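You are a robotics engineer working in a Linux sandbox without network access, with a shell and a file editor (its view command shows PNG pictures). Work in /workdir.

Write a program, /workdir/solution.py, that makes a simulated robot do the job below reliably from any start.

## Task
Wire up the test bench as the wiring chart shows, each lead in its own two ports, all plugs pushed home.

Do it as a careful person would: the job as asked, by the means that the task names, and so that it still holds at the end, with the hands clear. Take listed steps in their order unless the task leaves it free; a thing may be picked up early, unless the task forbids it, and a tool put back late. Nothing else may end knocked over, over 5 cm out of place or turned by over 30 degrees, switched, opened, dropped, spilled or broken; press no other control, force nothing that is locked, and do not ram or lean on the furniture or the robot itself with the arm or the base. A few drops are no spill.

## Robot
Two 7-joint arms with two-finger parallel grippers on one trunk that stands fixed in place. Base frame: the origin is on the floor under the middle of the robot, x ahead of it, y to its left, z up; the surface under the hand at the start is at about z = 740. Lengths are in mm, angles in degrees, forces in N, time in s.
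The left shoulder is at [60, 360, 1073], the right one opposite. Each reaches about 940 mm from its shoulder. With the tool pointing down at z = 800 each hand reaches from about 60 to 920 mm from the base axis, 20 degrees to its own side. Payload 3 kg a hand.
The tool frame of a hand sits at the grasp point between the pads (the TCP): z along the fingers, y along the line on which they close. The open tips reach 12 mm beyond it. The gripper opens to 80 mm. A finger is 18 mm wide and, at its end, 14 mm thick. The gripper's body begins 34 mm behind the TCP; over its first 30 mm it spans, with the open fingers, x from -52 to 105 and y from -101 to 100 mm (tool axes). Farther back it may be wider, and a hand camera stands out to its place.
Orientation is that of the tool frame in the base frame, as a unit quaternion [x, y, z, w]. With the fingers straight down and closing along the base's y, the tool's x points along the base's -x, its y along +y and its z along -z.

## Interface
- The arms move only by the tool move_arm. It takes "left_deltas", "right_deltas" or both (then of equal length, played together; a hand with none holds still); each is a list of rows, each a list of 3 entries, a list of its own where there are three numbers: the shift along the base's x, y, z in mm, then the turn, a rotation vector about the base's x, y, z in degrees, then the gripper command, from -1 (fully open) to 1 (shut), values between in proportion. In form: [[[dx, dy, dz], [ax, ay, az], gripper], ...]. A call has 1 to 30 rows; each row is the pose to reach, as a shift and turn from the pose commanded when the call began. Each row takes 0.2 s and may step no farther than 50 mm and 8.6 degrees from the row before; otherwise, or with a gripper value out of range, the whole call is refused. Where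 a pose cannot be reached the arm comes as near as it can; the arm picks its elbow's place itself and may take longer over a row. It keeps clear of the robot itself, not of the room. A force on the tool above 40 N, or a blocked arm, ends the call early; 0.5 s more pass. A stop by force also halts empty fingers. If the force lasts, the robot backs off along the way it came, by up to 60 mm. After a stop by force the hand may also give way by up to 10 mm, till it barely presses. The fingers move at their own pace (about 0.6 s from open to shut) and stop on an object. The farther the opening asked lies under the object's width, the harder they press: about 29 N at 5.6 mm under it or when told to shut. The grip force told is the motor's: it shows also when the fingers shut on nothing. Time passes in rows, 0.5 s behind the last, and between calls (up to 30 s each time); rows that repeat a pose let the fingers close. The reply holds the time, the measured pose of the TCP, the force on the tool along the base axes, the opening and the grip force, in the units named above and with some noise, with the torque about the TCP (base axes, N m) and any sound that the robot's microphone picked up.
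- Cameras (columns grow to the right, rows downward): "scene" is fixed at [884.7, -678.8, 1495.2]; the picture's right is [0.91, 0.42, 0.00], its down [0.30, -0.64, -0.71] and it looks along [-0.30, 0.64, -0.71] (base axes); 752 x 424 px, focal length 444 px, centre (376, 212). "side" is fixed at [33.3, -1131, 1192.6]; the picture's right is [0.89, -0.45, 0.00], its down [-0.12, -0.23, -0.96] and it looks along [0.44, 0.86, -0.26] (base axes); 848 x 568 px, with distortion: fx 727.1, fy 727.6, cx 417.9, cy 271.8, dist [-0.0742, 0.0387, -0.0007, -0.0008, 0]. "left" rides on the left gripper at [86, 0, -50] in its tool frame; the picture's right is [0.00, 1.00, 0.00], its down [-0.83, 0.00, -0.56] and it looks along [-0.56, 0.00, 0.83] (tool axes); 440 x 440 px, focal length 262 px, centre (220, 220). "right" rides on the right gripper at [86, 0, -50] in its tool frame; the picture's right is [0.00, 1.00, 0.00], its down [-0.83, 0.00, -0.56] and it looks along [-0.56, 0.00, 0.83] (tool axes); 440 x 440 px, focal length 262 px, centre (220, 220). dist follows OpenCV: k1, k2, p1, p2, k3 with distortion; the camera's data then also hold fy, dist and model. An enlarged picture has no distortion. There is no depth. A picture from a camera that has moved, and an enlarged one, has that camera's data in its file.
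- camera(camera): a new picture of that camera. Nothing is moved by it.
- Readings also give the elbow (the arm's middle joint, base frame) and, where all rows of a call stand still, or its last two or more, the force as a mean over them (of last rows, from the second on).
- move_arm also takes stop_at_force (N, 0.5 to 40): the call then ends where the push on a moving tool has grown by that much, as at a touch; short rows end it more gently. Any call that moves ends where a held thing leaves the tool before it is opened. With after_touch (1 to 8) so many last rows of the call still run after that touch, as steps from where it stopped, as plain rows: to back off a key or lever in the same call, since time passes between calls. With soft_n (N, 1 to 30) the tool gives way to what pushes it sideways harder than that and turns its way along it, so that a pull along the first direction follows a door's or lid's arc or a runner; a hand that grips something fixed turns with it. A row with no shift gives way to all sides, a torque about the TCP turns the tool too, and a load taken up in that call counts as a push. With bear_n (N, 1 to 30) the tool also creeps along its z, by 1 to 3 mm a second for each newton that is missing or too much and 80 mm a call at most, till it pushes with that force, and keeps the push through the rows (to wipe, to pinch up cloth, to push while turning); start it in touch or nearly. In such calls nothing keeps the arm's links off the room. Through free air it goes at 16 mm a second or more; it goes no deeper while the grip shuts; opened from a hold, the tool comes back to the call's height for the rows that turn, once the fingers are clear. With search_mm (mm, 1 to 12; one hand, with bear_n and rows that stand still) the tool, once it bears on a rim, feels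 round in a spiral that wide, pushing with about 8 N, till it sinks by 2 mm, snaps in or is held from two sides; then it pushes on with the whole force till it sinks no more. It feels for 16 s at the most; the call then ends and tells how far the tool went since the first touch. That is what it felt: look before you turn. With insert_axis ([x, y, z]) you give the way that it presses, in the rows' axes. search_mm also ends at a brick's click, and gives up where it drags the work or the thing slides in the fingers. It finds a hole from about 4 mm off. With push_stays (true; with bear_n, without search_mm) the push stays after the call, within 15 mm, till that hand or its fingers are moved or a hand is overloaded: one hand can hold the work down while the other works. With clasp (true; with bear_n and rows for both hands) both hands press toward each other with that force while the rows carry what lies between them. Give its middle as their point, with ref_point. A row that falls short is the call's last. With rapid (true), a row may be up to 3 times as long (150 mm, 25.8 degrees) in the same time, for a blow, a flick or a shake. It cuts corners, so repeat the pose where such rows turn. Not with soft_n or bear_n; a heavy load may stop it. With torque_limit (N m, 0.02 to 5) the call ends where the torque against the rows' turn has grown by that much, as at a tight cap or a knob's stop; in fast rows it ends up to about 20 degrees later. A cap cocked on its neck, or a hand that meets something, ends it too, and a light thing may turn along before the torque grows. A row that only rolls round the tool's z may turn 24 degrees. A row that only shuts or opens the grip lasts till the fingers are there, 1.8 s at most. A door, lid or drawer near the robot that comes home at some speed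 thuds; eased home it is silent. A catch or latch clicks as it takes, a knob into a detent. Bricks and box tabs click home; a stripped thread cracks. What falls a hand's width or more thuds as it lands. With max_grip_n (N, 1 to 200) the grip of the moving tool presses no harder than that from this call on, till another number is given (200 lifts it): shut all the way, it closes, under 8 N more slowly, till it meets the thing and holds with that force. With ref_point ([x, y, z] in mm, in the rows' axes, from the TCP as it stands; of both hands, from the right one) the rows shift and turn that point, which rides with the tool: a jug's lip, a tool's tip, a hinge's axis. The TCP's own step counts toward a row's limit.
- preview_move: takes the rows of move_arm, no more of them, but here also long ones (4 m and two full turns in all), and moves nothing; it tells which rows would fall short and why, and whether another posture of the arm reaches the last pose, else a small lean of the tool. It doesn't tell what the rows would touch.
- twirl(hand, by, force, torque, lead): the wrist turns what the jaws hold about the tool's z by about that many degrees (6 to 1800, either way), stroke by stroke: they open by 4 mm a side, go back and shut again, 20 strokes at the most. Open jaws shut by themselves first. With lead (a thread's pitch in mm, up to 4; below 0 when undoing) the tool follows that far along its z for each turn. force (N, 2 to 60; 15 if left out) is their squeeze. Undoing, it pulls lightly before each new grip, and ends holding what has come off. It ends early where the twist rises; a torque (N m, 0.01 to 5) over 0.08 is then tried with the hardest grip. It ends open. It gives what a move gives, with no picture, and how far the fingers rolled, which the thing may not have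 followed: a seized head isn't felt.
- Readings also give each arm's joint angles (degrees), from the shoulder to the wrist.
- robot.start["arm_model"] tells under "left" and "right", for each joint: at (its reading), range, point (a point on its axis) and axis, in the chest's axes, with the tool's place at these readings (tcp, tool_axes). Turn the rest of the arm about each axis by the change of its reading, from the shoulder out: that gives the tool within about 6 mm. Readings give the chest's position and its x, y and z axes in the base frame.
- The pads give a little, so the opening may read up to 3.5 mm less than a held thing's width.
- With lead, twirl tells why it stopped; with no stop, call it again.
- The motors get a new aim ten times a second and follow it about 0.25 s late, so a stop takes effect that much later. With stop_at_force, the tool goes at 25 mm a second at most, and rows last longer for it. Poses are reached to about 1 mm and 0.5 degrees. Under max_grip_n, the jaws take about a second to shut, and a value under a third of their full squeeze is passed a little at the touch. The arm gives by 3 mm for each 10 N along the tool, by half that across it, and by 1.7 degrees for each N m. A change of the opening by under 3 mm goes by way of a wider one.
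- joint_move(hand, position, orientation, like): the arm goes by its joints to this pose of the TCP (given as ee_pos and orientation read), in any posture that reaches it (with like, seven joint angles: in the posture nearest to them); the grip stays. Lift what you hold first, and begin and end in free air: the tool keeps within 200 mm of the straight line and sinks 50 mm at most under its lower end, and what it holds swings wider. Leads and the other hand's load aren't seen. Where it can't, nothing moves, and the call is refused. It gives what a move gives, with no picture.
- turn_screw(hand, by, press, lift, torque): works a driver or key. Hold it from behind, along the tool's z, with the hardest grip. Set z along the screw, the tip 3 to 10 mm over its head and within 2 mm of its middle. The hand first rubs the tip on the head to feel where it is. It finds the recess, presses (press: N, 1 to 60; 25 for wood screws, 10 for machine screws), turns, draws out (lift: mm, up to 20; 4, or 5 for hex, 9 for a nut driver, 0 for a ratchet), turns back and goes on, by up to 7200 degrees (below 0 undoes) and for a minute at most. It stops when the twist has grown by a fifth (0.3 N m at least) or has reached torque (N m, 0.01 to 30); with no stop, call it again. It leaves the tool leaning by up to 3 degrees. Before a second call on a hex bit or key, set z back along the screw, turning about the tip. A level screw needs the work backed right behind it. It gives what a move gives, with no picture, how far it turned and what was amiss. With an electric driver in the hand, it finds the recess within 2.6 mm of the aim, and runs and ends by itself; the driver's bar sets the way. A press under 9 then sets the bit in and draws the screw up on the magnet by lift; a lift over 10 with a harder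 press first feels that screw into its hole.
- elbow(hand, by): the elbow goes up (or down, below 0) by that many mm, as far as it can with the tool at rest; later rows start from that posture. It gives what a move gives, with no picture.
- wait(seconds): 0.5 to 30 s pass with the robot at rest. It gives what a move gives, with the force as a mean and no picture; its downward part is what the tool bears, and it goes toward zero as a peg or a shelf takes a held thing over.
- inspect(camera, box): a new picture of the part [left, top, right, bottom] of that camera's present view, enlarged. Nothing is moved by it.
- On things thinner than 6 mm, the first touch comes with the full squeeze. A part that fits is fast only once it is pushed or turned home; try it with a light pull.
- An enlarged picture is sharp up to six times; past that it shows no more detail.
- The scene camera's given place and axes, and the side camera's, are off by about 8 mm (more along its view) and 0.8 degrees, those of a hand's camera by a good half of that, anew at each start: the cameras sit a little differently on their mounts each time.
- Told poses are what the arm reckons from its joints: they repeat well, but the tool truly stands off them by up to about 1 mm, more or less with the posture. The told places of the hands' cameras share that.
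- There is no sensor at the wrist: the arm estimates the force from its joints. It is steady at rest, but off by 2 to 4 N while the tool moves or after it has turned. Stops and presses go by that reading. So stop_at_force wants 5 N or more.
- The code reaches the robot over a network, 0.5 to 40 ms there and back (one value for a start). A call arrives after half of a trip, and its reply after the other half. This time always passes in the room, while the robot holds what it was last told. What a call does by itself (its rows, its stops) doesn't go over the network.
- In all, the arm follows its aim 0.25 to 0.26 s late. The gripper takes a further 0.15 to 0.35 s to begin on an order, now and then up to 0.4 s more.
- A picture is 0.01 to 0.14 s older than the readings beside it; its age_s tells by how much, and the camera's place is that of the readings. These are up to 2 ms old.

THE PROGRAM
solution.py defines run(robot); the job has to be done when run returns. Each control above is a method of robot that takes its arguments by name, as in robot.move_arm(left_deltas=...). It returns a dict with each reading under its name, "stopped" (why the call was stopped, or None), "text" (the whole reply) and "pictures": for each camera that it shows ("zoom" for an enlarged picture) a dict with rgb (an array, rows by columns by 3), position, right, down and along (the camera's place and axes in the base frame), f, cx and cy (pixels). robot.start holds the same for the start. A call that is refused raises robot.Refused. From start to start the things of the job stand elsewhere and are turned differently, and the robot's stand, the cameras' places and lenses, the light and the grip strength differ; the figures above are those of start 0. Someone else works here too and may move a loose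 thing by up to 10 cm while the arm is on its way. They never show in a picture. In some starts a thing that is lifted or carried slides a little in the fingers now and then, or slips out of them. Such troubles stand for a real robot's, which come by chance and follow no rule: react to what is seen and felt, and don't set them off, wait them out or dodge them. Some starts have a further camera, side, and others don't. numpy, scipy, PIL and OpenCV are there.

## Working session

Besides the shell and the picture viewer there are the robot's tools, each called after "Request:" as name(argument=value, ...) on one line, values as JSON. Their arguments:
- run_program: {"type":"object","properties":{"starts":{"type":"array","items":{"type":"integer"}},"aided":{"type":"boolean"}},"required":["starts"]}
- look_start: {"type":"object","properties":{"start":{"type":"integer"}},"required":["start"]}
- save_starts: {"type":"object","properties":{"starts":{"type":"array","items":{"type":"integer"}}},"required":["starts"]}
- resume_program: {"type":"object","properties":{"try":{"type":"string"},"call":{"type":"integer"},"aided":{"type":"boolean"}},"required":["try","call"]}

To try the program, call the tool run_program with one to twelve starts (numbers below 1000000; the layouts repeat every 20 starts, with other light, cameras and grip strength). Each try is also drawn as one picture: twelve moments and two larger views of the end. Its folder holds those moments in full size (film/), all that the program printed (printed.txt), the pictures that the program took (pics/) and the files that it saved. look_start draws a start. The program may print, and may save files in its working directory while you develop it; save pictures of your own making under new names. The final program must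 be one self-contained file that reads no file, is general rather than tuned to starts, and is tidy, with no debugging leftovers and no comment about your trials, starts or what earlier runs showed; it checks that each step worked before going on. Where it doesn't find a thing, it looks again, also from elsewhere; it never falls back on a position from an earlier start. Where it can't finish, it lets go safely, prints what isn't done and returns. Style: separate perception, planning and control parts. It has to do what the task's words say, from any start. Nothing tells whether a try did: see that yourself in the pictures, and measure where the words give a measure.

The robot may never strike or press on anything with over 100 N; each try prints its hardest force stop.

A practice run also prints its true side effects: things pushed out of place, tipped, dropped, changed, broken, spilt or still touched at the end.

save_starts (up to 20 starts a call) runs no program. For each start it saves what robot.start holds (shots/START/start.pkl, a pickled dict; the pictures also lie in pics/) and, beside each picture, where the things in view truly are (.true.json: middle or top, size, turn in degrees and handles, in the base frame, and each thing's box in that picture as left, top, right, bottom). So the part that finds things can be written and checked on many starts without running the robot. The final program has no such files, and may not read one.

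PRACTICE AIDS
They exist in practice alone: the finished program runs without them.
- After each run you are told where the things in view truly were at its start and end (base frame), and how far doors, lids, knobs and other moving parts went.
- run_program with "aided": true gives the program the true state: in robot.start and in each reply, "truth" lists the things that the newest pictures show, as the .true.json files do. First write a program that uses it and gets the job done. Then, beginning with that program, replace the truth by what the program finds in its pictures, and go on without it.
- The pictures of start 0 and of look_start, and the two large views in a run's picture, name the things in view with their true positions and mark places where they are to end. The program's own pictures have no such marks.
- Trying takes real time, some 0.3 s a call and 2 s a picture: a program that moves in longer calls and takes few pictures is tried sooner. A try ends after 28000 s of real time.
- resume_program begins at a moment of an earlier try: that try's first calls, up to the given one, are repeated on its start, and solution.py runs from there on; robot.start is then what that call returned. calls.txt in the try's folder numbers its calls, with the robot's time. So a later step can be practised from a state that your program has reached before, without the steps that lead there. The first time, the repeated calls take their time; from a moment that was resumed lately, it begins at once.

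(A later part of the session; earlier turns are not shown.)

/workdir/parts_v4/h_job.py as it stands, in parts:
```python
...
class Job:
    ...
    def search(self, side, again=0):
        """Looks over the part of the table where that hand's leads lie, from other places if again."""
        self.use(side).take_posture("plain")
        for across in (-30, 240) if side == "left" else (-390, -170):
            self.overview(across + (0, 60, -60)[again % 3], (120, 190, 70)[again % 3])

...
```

View /workdir/v/a.png

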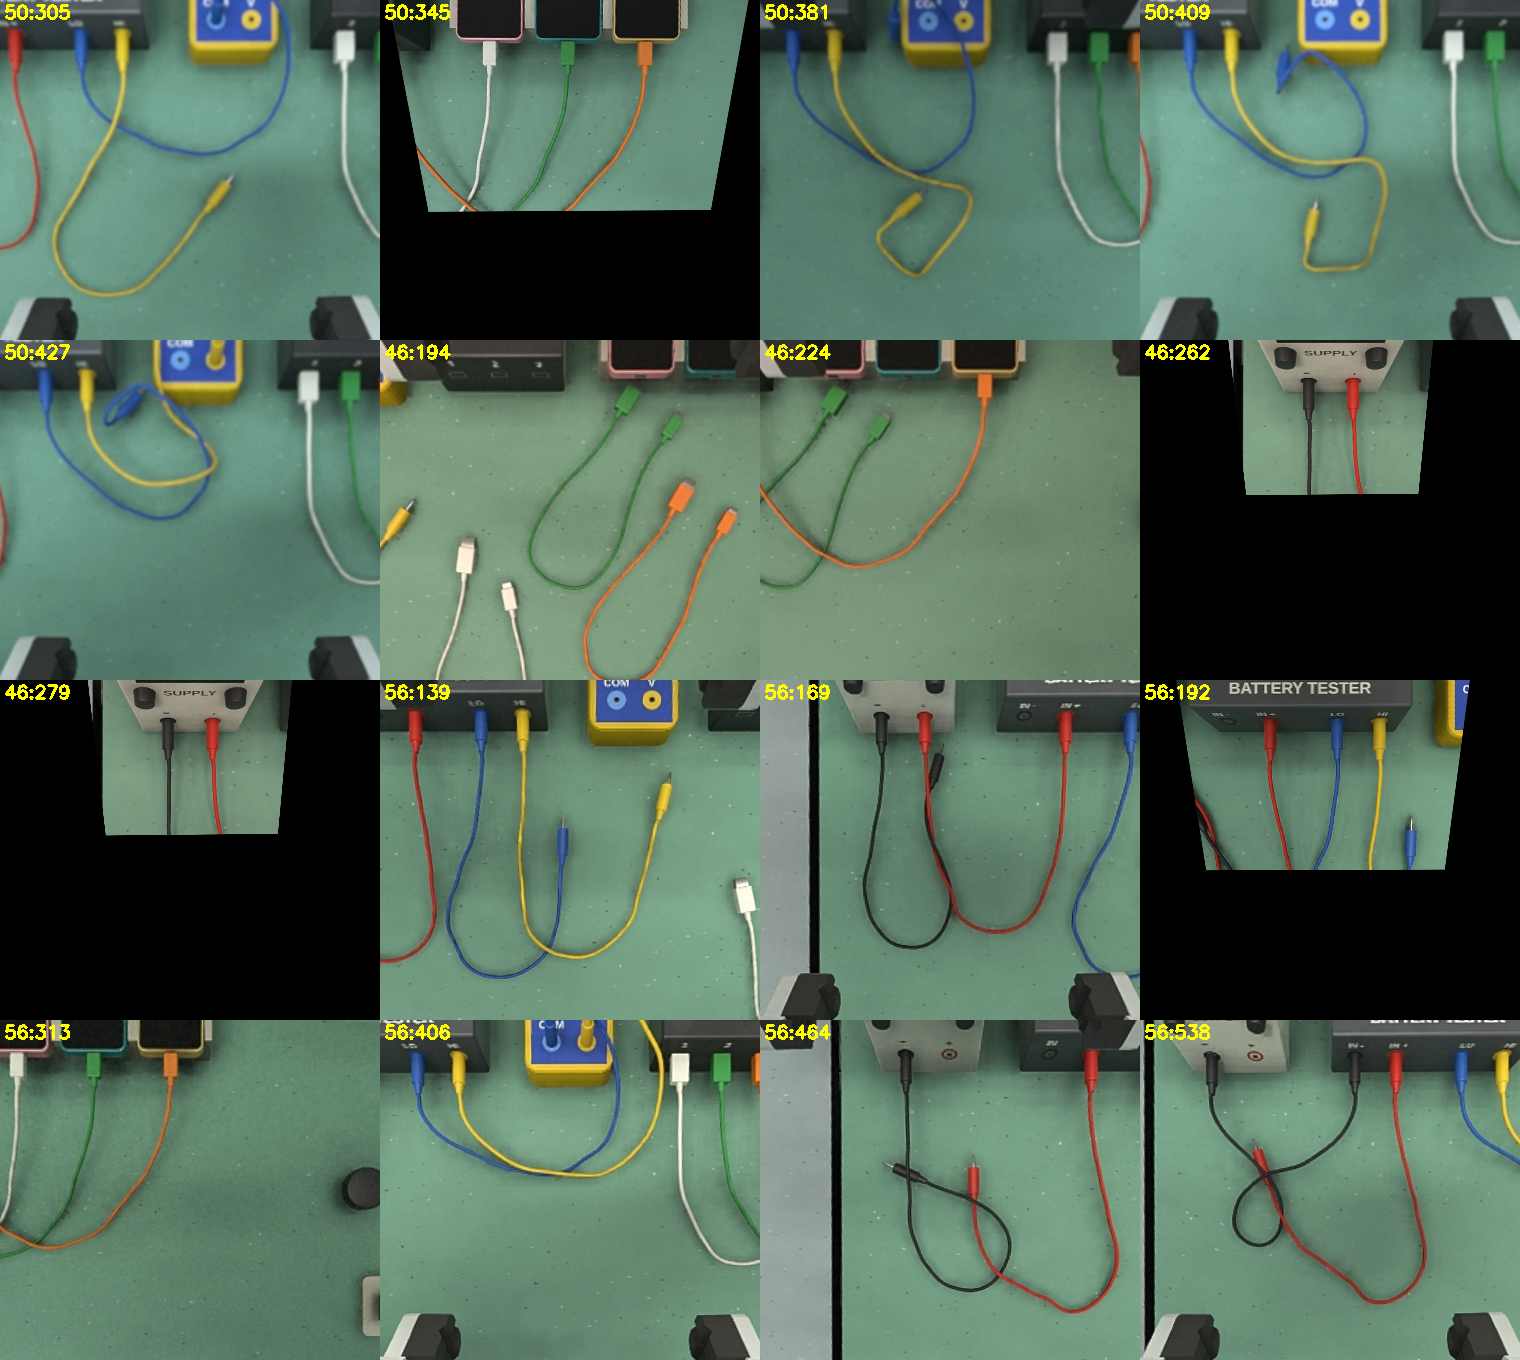

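View /workdir/v/sv.png

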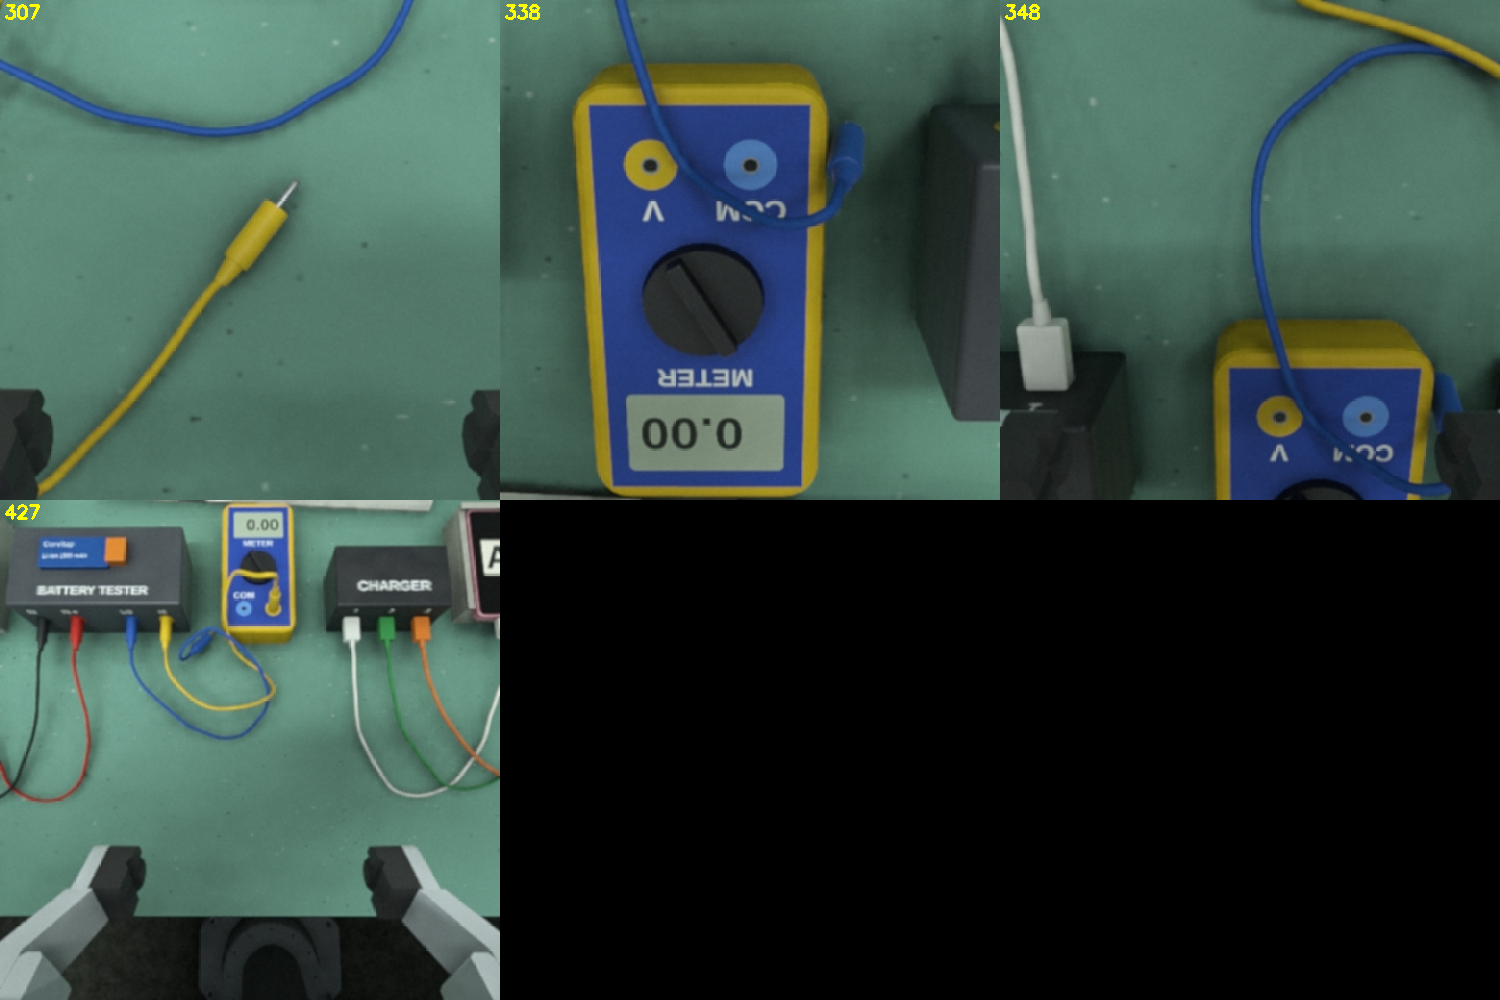

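```bash
cd /workdir && cat > t36.py <<'EOF'
import re,glob,collections
C=collections.Counter()
for f in sorted(glob.glob('runs/01[3-9]_*/log.txt')+glob.glob('runs/0[2-9]*/log.txt')):
    L=open(f).read();inn=set()
    for seg in L.split('] STEP ')[1:]:
        m=re.search(r'press_home meter (\w+) (True|False)',seg)
        if m:
            pop='pop' in seg[m.start()-400:].split('measure')[0];miss='went' in ''.join(l for l in seg.split('\n') if 'snap' not in l)
            k=(m[1],'second' if inn-{m[1]} else 'first',m[2],'pop'*pop,'miss'*miss);C[k]+=1
            if pop or miss: print(f[5:16],k,re.search(r'tilt45.*?skew\S+',seg)[0])
            if m[2]=='True': inn.add(m[1])
        for x in re.findall(r"\('meter (\w+)', None",seg): inn.discard(x)
for k in sorted(C): print(k,C[k])
EOF
python3 t36.py; sed -n '/\[31[3-9] /p;/\[32[0-3] /p' runs/016_start50/log.txt | cut -c1-330; grep -h "went" runs/01[56]*/log.txt | grep -v snap | sed 's/.*move_arm//' | cut -c1-170 | sort | uniq -c | sort -rn | head -20
```

```text
013_start0/ ('COM', 'second', 'True', '', 'miss') tilt45 lead26.0 floor0.4 gap6 skew-8
014_start25 ('COM', 'first', 'False', '', 'miss') tilt45 lead19.0 floor0.6 gap6 skew8
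014_start29 ('COM', 'second', 'True', 'pop', '') tilt45 lead19.0 floor1.2 gap6 skew0
015_start33 ('COM', 'second', 'False', '', 'miss') tilt45 lead19.0 floor0.6 gap3.5 skew-0
015_start33 ('COM', 'second', 'False', '', 'miss') tilt45 lead19.0 floor1.4 gap6 skew-0
016_start50 ('V', 'second', 'False', 'pop', 'miss') tilt45 lead19.0 floor0.6 gap6 skew0
016_start50 ('V', 'first', 'False', '', 'miss') tilt45 lead19.0 floor0.7 gap6 skew0
('COM', 'first', 'False', '', 'miss') 1
('COM', 'first', 'True', '', '') 14
('COM', 'second', 'False', '', 'miss') 2
('COM', 'second', 'True', '', '') 21
('COM', 'second', 'True', '', 'miss') 1
('COM', 'second', 'True', 'pop', '') 1
('V', 'first', 'False', '', 'miss') 1
('V', 'first', 'True', '', '') 26
('V', 'second', 'False', 'pop', 'miss') 1
('V', 'second', 'True', '', '') 13
[316 t552]   ~ move_arm the left went: [-0.3, 0.4, -6.1] | (left hand): sank; 
[319 t566]   ~ move_arm the left went: [2.7, 0.0, -3.6] | (left hand): sank; 
[320 t568] press_home meter V False off [-23.6   0.1  -3.4] w9.8
[321 t574]   ~ move_arm heard: pop
[322 t575] unroll [-2.0, 35.1, 35.1, 116.7, -111.8, 36.0, -58.5]
      1  the left went: [5.3, -1.0, 1.3] | (left hand): sank; 
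      1  the left went: [5.2, 0.1, -0.3] | (left hand): sank; 
      1  the left went: [5.2, -0.3, -8.5] | (left hand): sank; 
      1  the left went: [4.7, -1.2, -9.3] | (left hand): sank; 
      1  the left went: [4.5, 0.1, 1.6]
      1  the left went: [3.6, 0.6, 1.2] | (left hand): sank; 
      1  the left went: [3.4, -1.0, -0.2] | (left hand): sank; 
      1  the left went: [3.3, -0.4, 0.5] | (left hand): sank; 
      1  the left went: [2.7, 0.0, -3.6] | (left hand): sank; 
      1  the left went: [1.8, -0.7, -10.7] | (left hand): sank; 
      1  the left went: [1.7, -1.0, -10.5] | (left hand): sank; 
      1  the left went: [-6.4, 0.3, -4.9] | (left hand): sank; 
      1  the left went: [-6.2, 0.5, -3.4] | (left hand): sank; 
      1  the left went: [-0.3, 0.4, -6.1] | (left hand): sank; 
```

```bash
cd /workdir && for r in 53 57 68 40 42 44 51 52 55; do echo "== $r"; python3 lg.py 016_start$r | grep -v "^[0-9]* [^|]* PRE |[^|]*|OK p0[^|]*|laid [0-9,-]*$" | sed 's/ |m[0-9]*\b\( |\|$\)/\1/g; s/ |m[0-9]* |m[0-9]*//g; s/^\([0-9]*:[A-Z0-9+-]* \)*$//' | grep .; done
```

```text
== 53
329 COM blua 524,41 #1 |-36° s.87 |OK l45 l19.0 f0.2 w9.6 |IN |363 RESULT filled 14 attempts 20 real1162
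== 57
253 COM blua 574,98 #0 PRE |36° s.78 |OK cable@541,77 f0.3 w2.7 |laid 490,59
267 HI yela 636,99 #0 |4° s.86 |OK p20 l13 f0.5 w9.9 |laid 590,119
317 COM blua 482,18 #1 |-83° s.84 |OK p0 l13 f1.1 w9.9 |laid 518,27
332 COM blua 524,25 #2 |-39° s.87 |OK l45 l19.0 f0.8 w9.9 |IN |365 RESULT filled 14 attempts 20 real1194
== 68
100 2 grea 654,-185 #0 PRE |7° s.69 |no cable@627,-188 f0.5 w4.0
273 COM blua 643,146 #0 PRE |15° s.82 |no cable@612,152 f0.3 w5.6
284 COM blua 643,146 #1 PRE |15° s.82 |OK cable@582,157 f0.3 w2.4 |laid 463,152
319 COM blua 559,99 #2 |-64° s.90 |OK cable@524,154 f0.1 w2.0 |laid 435,112
336 COM blua 500,108 #3 |338 REFUSED joint_move it found no way there; nothing moved |-23° s.85 |OK l45 l19.0 f1.0 w10.0 |IN |371 RESULT filled 14 attempts 20 real1192
== 40
301 V yela 572,-37 #1 |-32° s.88 |OK l45 l19.0 f1.7 w9.5 |IN |m325 |326 short |m330 |332 RESULT filled 14 attempts 18 real1119
== 42
151 IN+ reda 586,114 #0 |153 REFUSED joint_move it found no way there; nothing moved |-21° s.85 |OK p20 l16.0 f1.1 w9.6 |IN
260 HI yela 490,-138 #0 |13° s.68 |OK cable@432,-110 f0.6 w2.1 |laid 440,-44
310 V yela 473,-155 #1 |-28° s.91 |OK cable@440,-135 f0.3 w1.8 |laid 431,-31
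325 V yela 472,-47 #2 |-32° s.88 |OK l45 l19.0 f0.9 w9.9 |IN |m358 phone A:2.5 |358 RESULT filled 14 attempts 19 real1193
== 44
136 COM blua 726,135 #0 PRE |0° s.92 |OK p20 l13 f0.7 w9.7 |laid 632,124
256 3 oraa 643,-252 #0 |19° s.91 |OK p0 l6 f1.1 w15.4 |laid 703,-245
306 COM blua 642,120 #1 |-9° s.88 |OK l45 l19.0 f1.0 w10.0 |IN |m330 |331 short |m335 |337 RESULT filled 14 attempts 18 real1138
== 51
226 1 whia 687,-94 #0 |-8° s.74 |touch |no p0 l13.5 f7.4 w11.3
237 1 whia 687,-94 #1 awk |-8° s.74 |OK cable@646,-121 f0.6 w2.1 |laid 610,-195
265 COM blua 690,17 #0 |2° s.88 |OK cable@658,17 f0.1 w2.5 |laid 614,-32
299 V yela 573,-61 #0 |-39° s.85 |OK l45 l19.0 f0.6 w10.1 |IN |m323 |324 short |m328 |330 RESULT filled 14 attempts 18 real1080
== 52
144 IN- blaa 516,393 #0 |9° s.78 |OK l40 l18.5 f1.4 w9.6 |IN |163 short the arm would meet the robot's b
164 + reda 589,339 #0 |0° s.89 |OK l45 l22.0 f0.6 w9.6 |IN |180 short the arm would meet the robot's b
181 - blaa 510,444 #0 |34° s.82 |OK l40 l18.5 f0.5 w9.6 |IN |200 short the arm would meet the robot's b
277 COM blua 526,108 #0 PRE |-19° s.77 |OK cable@418,140 f0.2 w2.3 |laid 388,156
293 COM blua 488,112 #1 PRE |-26° s.75 |OK cable@391,159 f0.8 w2.3 |laid 390,137
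308 V yela 572,84 #0 |310 REFUSED joint_move it found no way there; nothing moved |-15° s.87 |OK l45 l19.0 f1.4 w9.9 |IN
332 COM blua 489,101 #2 |-24° s.87 |OK l45 l19.0 f0.9 w9.9 |IN |365 RESULT filled 14 attempts 19 real1200
== 55
90 COM blua 669,53 #0 PRE |15° s.92 |OK p20 l13 f1.0 w9.7 |laid 570,13
179 IN- blaa 609,240 #0 |-4° s.79 |OK p0 l6 f0.8 w9.4 |laid 604,201
284 COM blua 581,8 #1 |-34° s.89 |OK l45 l19.0 f1.2 w9.7 |IN |m309 |310 short |m314 |316 RESULT filled 14 attempts 16 real1112
```

```bash
cd /workdir && ls && wc -l parts/*.py && cat build.sh && cat parts/a_base.py parts/b_calib.py
```

```text
__pycache__
ba0.py
build.sh
cal0.pkl
calF.pkl
curves.pkl
data.py
debug.py
dev.py
drag.pkl
drag2.pkl
e1.py
ed.py
g1.py
g2.py
g3.py
g4.py
g5.py
g6.py
gauge.pkl
helpers.py
kin.py
lg.py
lg.sh
mont.py
mounts.pkl
o1.txt
parts
parts_v1
parts_v2
parts_v3
parts_v4
pics
plane.pkl
rows.pkl
runs
shots
showlog.py
solution.py
start0
sv.py
t1.py
t10.py
t11.py
t12.py
t13.py
t14.py
t15.py
t16.py
t17.py
t18.py
t19.py
t2.py
t20.py
t21.py
t22.py
t23.py
t24.py
t25.py
t26.py
t27.py
t28.py
t29.py
t3.py
t30.py
t31.py
t32.py
t33.py
t34.py
t35.py
t36.py
t4.py
t5.py
t6.py
t7.py
t8.py
t9.py
t_cal.py
truth.pkl
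v
  110 parts/a_base.py
   81 parts/b_calib.py
  167 parts/c_bench.py
  294 parts/d_plugs.py
   52 parts/e_chart.py
  551 parts/f_plan.py
  149 parts/g_control.py
  325 parts/h_job.py
 1729 total
#!/bin/sh
cd /workdir; cat parts/*.py > solution.py; [ "$1" = final ] || cat debug.py >> solution.py; python3 -m py_compile solution.py && wc -l solution.py
"""Wires the test bench as its chart shows.

Perception: each hand camera is calibrated on its own finger pads, then finds the devices, the
chart and the plugs. Planning: picks the next plug and a grasp that clears the bench. Control:
grasps, carries and presses each plug home, and checks every step.
Lengths are in mm, angles in degrees, all in the base frame unless named otherwise.
"""
import functools
import itertools
from dataclasses import dataclass, field, replace

import cv2
import numpy as np
from scipy import ndimage
from scipy.optimize import least_squares, linear_sum_assignment
from scipy.sparse import csgraph
from scipy.spatial import cKDTree, distance_matrix
from scipy.spatial.transform import Rotation

# ----------------------------------------------------------------------------------------------
# Geometry
# ----------------------------------------------------------------------------------------------

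TABLE = 740.0
UP = np.array([0.0, 0.0, 1.0])
CAMERA_AT = np.array([86.0, 0.0, -50.0])
CAMERA_AXES = np.array([[0.0, 1.0, 0.0], [-0.8269, 0.0, -0.5623], [-0.5623, 0.0, 0.8269]]).T


def vec(*values):
    return np.array(values, float)


def turn(axis, degrees):
    return Rotation.from_euler(axis, degrees, degrees=True).as_matrix()


def heading(yaw):
    return vec(np.cos(np.radians(yaw)), np.sin(np.radians(yaw)), 0.0)


def bearing(direction):
    return float(np.degrees(np.arctan2(direction[1], direction[0])))


def wrap(degrees):
    return (degrees + 180.0) % 360.0 - 180.0


def tool_axes(yaw=0.0, tilt=0.0, flipped=False):
    """Fingers down, leaning forward by tilt; flipped puts the camera on the far side."""
    down = np.diag([1.0, -1.0, -1.0] if flipped else [-1.0, 1.0, -1.0])
    return turn("z", yaw) @ turn("y", -tilt) @ down


def between(first, last, parts):
    """The poses, each (place, axes), at these parts of the way from one pose to another."""
    spin = Rotation.from_matrix(last[1] @ first[1].T).as_rotvec()
    return [(first[0] + part * (last[0] - first[0]), Rotation.from_rotvec(part * spin).as_matrix() @ first[1])
            for part in parts]


def corners(low, high):
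    return np.array(list(itertools.product(*zip(low, high))), float)


@dataclass
class View:
    """A picture, its camera's pose, and the pose and opening of the hand that took it."""
    rgb: np.ndarray
    f: float
    centre: np.ndarray
    eye: np.ndarray
    axes: np.ndarray
    tcp: np.ndarray
    tool: np.ndarray
    width: float

    def project(self, points):
        local = (np.asarray(points, float) - self.eye) @ self.axes
        return self.centre + self.f * local[..., :2] / np.maximum(local[..., 2:], 1.0)

    def sample(self, points, image=None):
        """Values of the picture (or of an image of its size) at a grid of points; 0 outside."""
        image = self.rgb if image is None else image
        pixels = self.project(points).astype(np.float32)
        return cv2.remap(image, pixels, None, cv2.INTER_LINEAR)


def make_view(picture, width, mount=np.zeros(6), shift=np.zeros(3)):
    """Corrects the told camera pose by the mount's error (tool mm, camera degrees)."""
    told = np.array([picture["right"], picture["down"], picture["along"]], float).T
    tool = Rotation.from_matrix(told @ CAMERA_AXES.T).as_matrix()
    tcp = np.array(picture["position"], float) - tool @ CAMERA_AT - shift
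    axes = tool @ CAMERA_AXES @ Rotation.from_rotvec(mount[3:6], degrees=True).as_matrix()
    return View(np.ascontiguousarray(picture["rgb"]), picture["f"],
                vec(picture["cx"], picture["cy"]) - 0.5, tcp + tool @ (CAMERA_AT + mount[:3]),
                axes, tcp, tool, width)


def pick(image, pixels):
    """Bilinear values of a one-channel image at pixel positions of any shape."""
    return ndimage.map_coordinates(image, [pixels[..., 1], pixels[..., 0]], order=1, mode="nearest")


def correlate(image, kernels):
    """Each kernel's answer at each place where it lies wholly inside the image."""
    windows = np.lib.stride_tricks.sliding_window_view(image.astype(np.float32), kernels.shape[1:])
    return np.tensordot(kernels.astype(np.float32), windows, axes=((1, 2), (2, 3)))


# ----------------------------------------------------------------------------------------------
# Perception: a hand camera's place on its mount, from the outlines of the black finger pads
# ----------------------------------------------------------------------------------------------

# Each edge of a pad: its two ends (y counted from the pad's face) and its outward direction.
PAD_EDGES = np.array([
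    [[-8.42, 2.5, -5.63], [-8.42, 7.0, -5.75], [-0.6, 0.0, -0.8]],
    [[8.42, 2.5, 9.97], [8.42, 8.0, 10.09], [0.6, 0.0, 0.8]],
    [[8.77, 9.44, -3.27], [8.73, 9.43, 8.73], [0.0, 1.0, 0.0]],
    [[-6.47, 8.02, -5.92], [6.98, 8.05, -5.88], [0.0, 1.0, 0.0]]])
PAD_RANGE = 95.0


def pad_outline(width, count):
    """Points on the pads' edges, with each edge's direction and outward side (tool frame)."""
    points, along, outward = [], [], []
    for side, (first, last, out) in itertools.product((-1, 1), PAD_EDGES):
        mirror = vec(1, side, 1)
        points += list((np.linspace(first, last, count) + vec(0, width / 2, 0)) * mirror)
        along += [(last - first) * mirror] * count
        outward += [out * mirror] * count
    return np.array(points), np.array(along), np.array(outward)


def project_tool(picture, points, mount):
    axes = CAMERA_AXES @ Rotation.from_rotvec(mount[3:6], degrees=True).as_matrix()
    local = (points - CAMERA_AT - mount[:3]) @ axes
    return vec(picture["cx"], picture["cy"]) - 0.5 + picture["f"] * local[..., :2] / local[..., 2:]


def smooth_grey(picture):
    return cv2.GaussianBlur(picture["rgb"].astype(np.float32).mean(2), (0, 0), 0.8)


def rough_mount(shots):
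    """The camera shift, on a grid, that puts the pads' outline on dark-to-bright steps."""
    steps = np.arange(-22.5, 22.6, 1.5)
    shifts = np.array(list(itertools.product(steps, steps[6:-6], steps)))[:, None]
    score = -(shifts[:, 0] ** 2).sum(1) / 2500
    for picture, width in shots:
        points, _, outward = pad_outline(width, 3)
        level = np.log(smooth_grey(picture) + 10)
        inner, outer = (pick(level, project_tool(picture, points + gap * outward - shifts, np.zeros(6)))
                        for gap in (-1.4, 1.4))
        score += np.clip(outer - inner, -0.5, 0.5).mean(1) - 0.3 * inner.mean(1)
    return np.r_[shifts[score.argmax(), 0], 0, 0, 0]


def find_pad_edges(picture, width, mount, reach):
    """Outline points with the pixels where their edges truly lie, and the edges' normals."""
    points, along, outward = pad_outline(width, 10)
    pixels = project_tool(picture, points, mount)
    tangent = project_tool(picture, points + 0.01 * along, mount) - pixels
    normal = tangent[:, ::-1] * vec(-1, 1) / np.linalg.norm(tangent, axis=1)[:, None]
    normal *= np.sign(((project_tool(picture, points + outward, mount) - pixels) * normal).sum(1))[:, None]
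    span = reach * picture["f"] / PAD_RANGE + 1
    offsets = np.arange(-span, span, 0.1)
    profile = pick(smooth_grey(picture), pixels[:, None] + offsets[:, None] * normal[:, None])
    slope = ndimage.gaussian_filter1d(profile, 10, axis=1, order=1, mode="nearest")
    best = slope.argmax(1)
    seen = ((slope.max(1) > 0.24) & (best > 2) & (best < len(offsets) - 3)
            & (pixels > 3).all(1) & (pixels < picture["rgb"].shape[0] - 4).all(1))
    return points[seen], (pixels + offsets[best, None] * normal)[seen], normal[seen]


def fit_mount(shots):
    """The mount's error from (picture, opening) pairs, or None if the pads don't fit."""
    def misfit(state, edges):
        return np.concatenate([
            (((project_tool(picture, points, state) - pixels) * normal).sum(1) - state[6])
            * PAD_RANGE / picture["f"] for (picture, _), (points, pixels, normal) in zip(shots, edges)])

    state = np.r_[rough_mount(shots), 0.3]
    spread = vec(6, 4, 6, 0.3, 0.3, 0.3, 1)
    for reach in (2.0, 1.2, 0.8):
        edges = [find_pad_edges(picture, width, state, reach) for picture, width in shots]
        state = least_squares(lambda s: np.r_[misfit(s, edges) / 0.1, s / spread], state, loss="soft_l1").x
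    fitting = (np.abs(misfit(state, edges)) < 0.2).sum()
    return state[:6] if fitting > 48 * len(shots) else None
```

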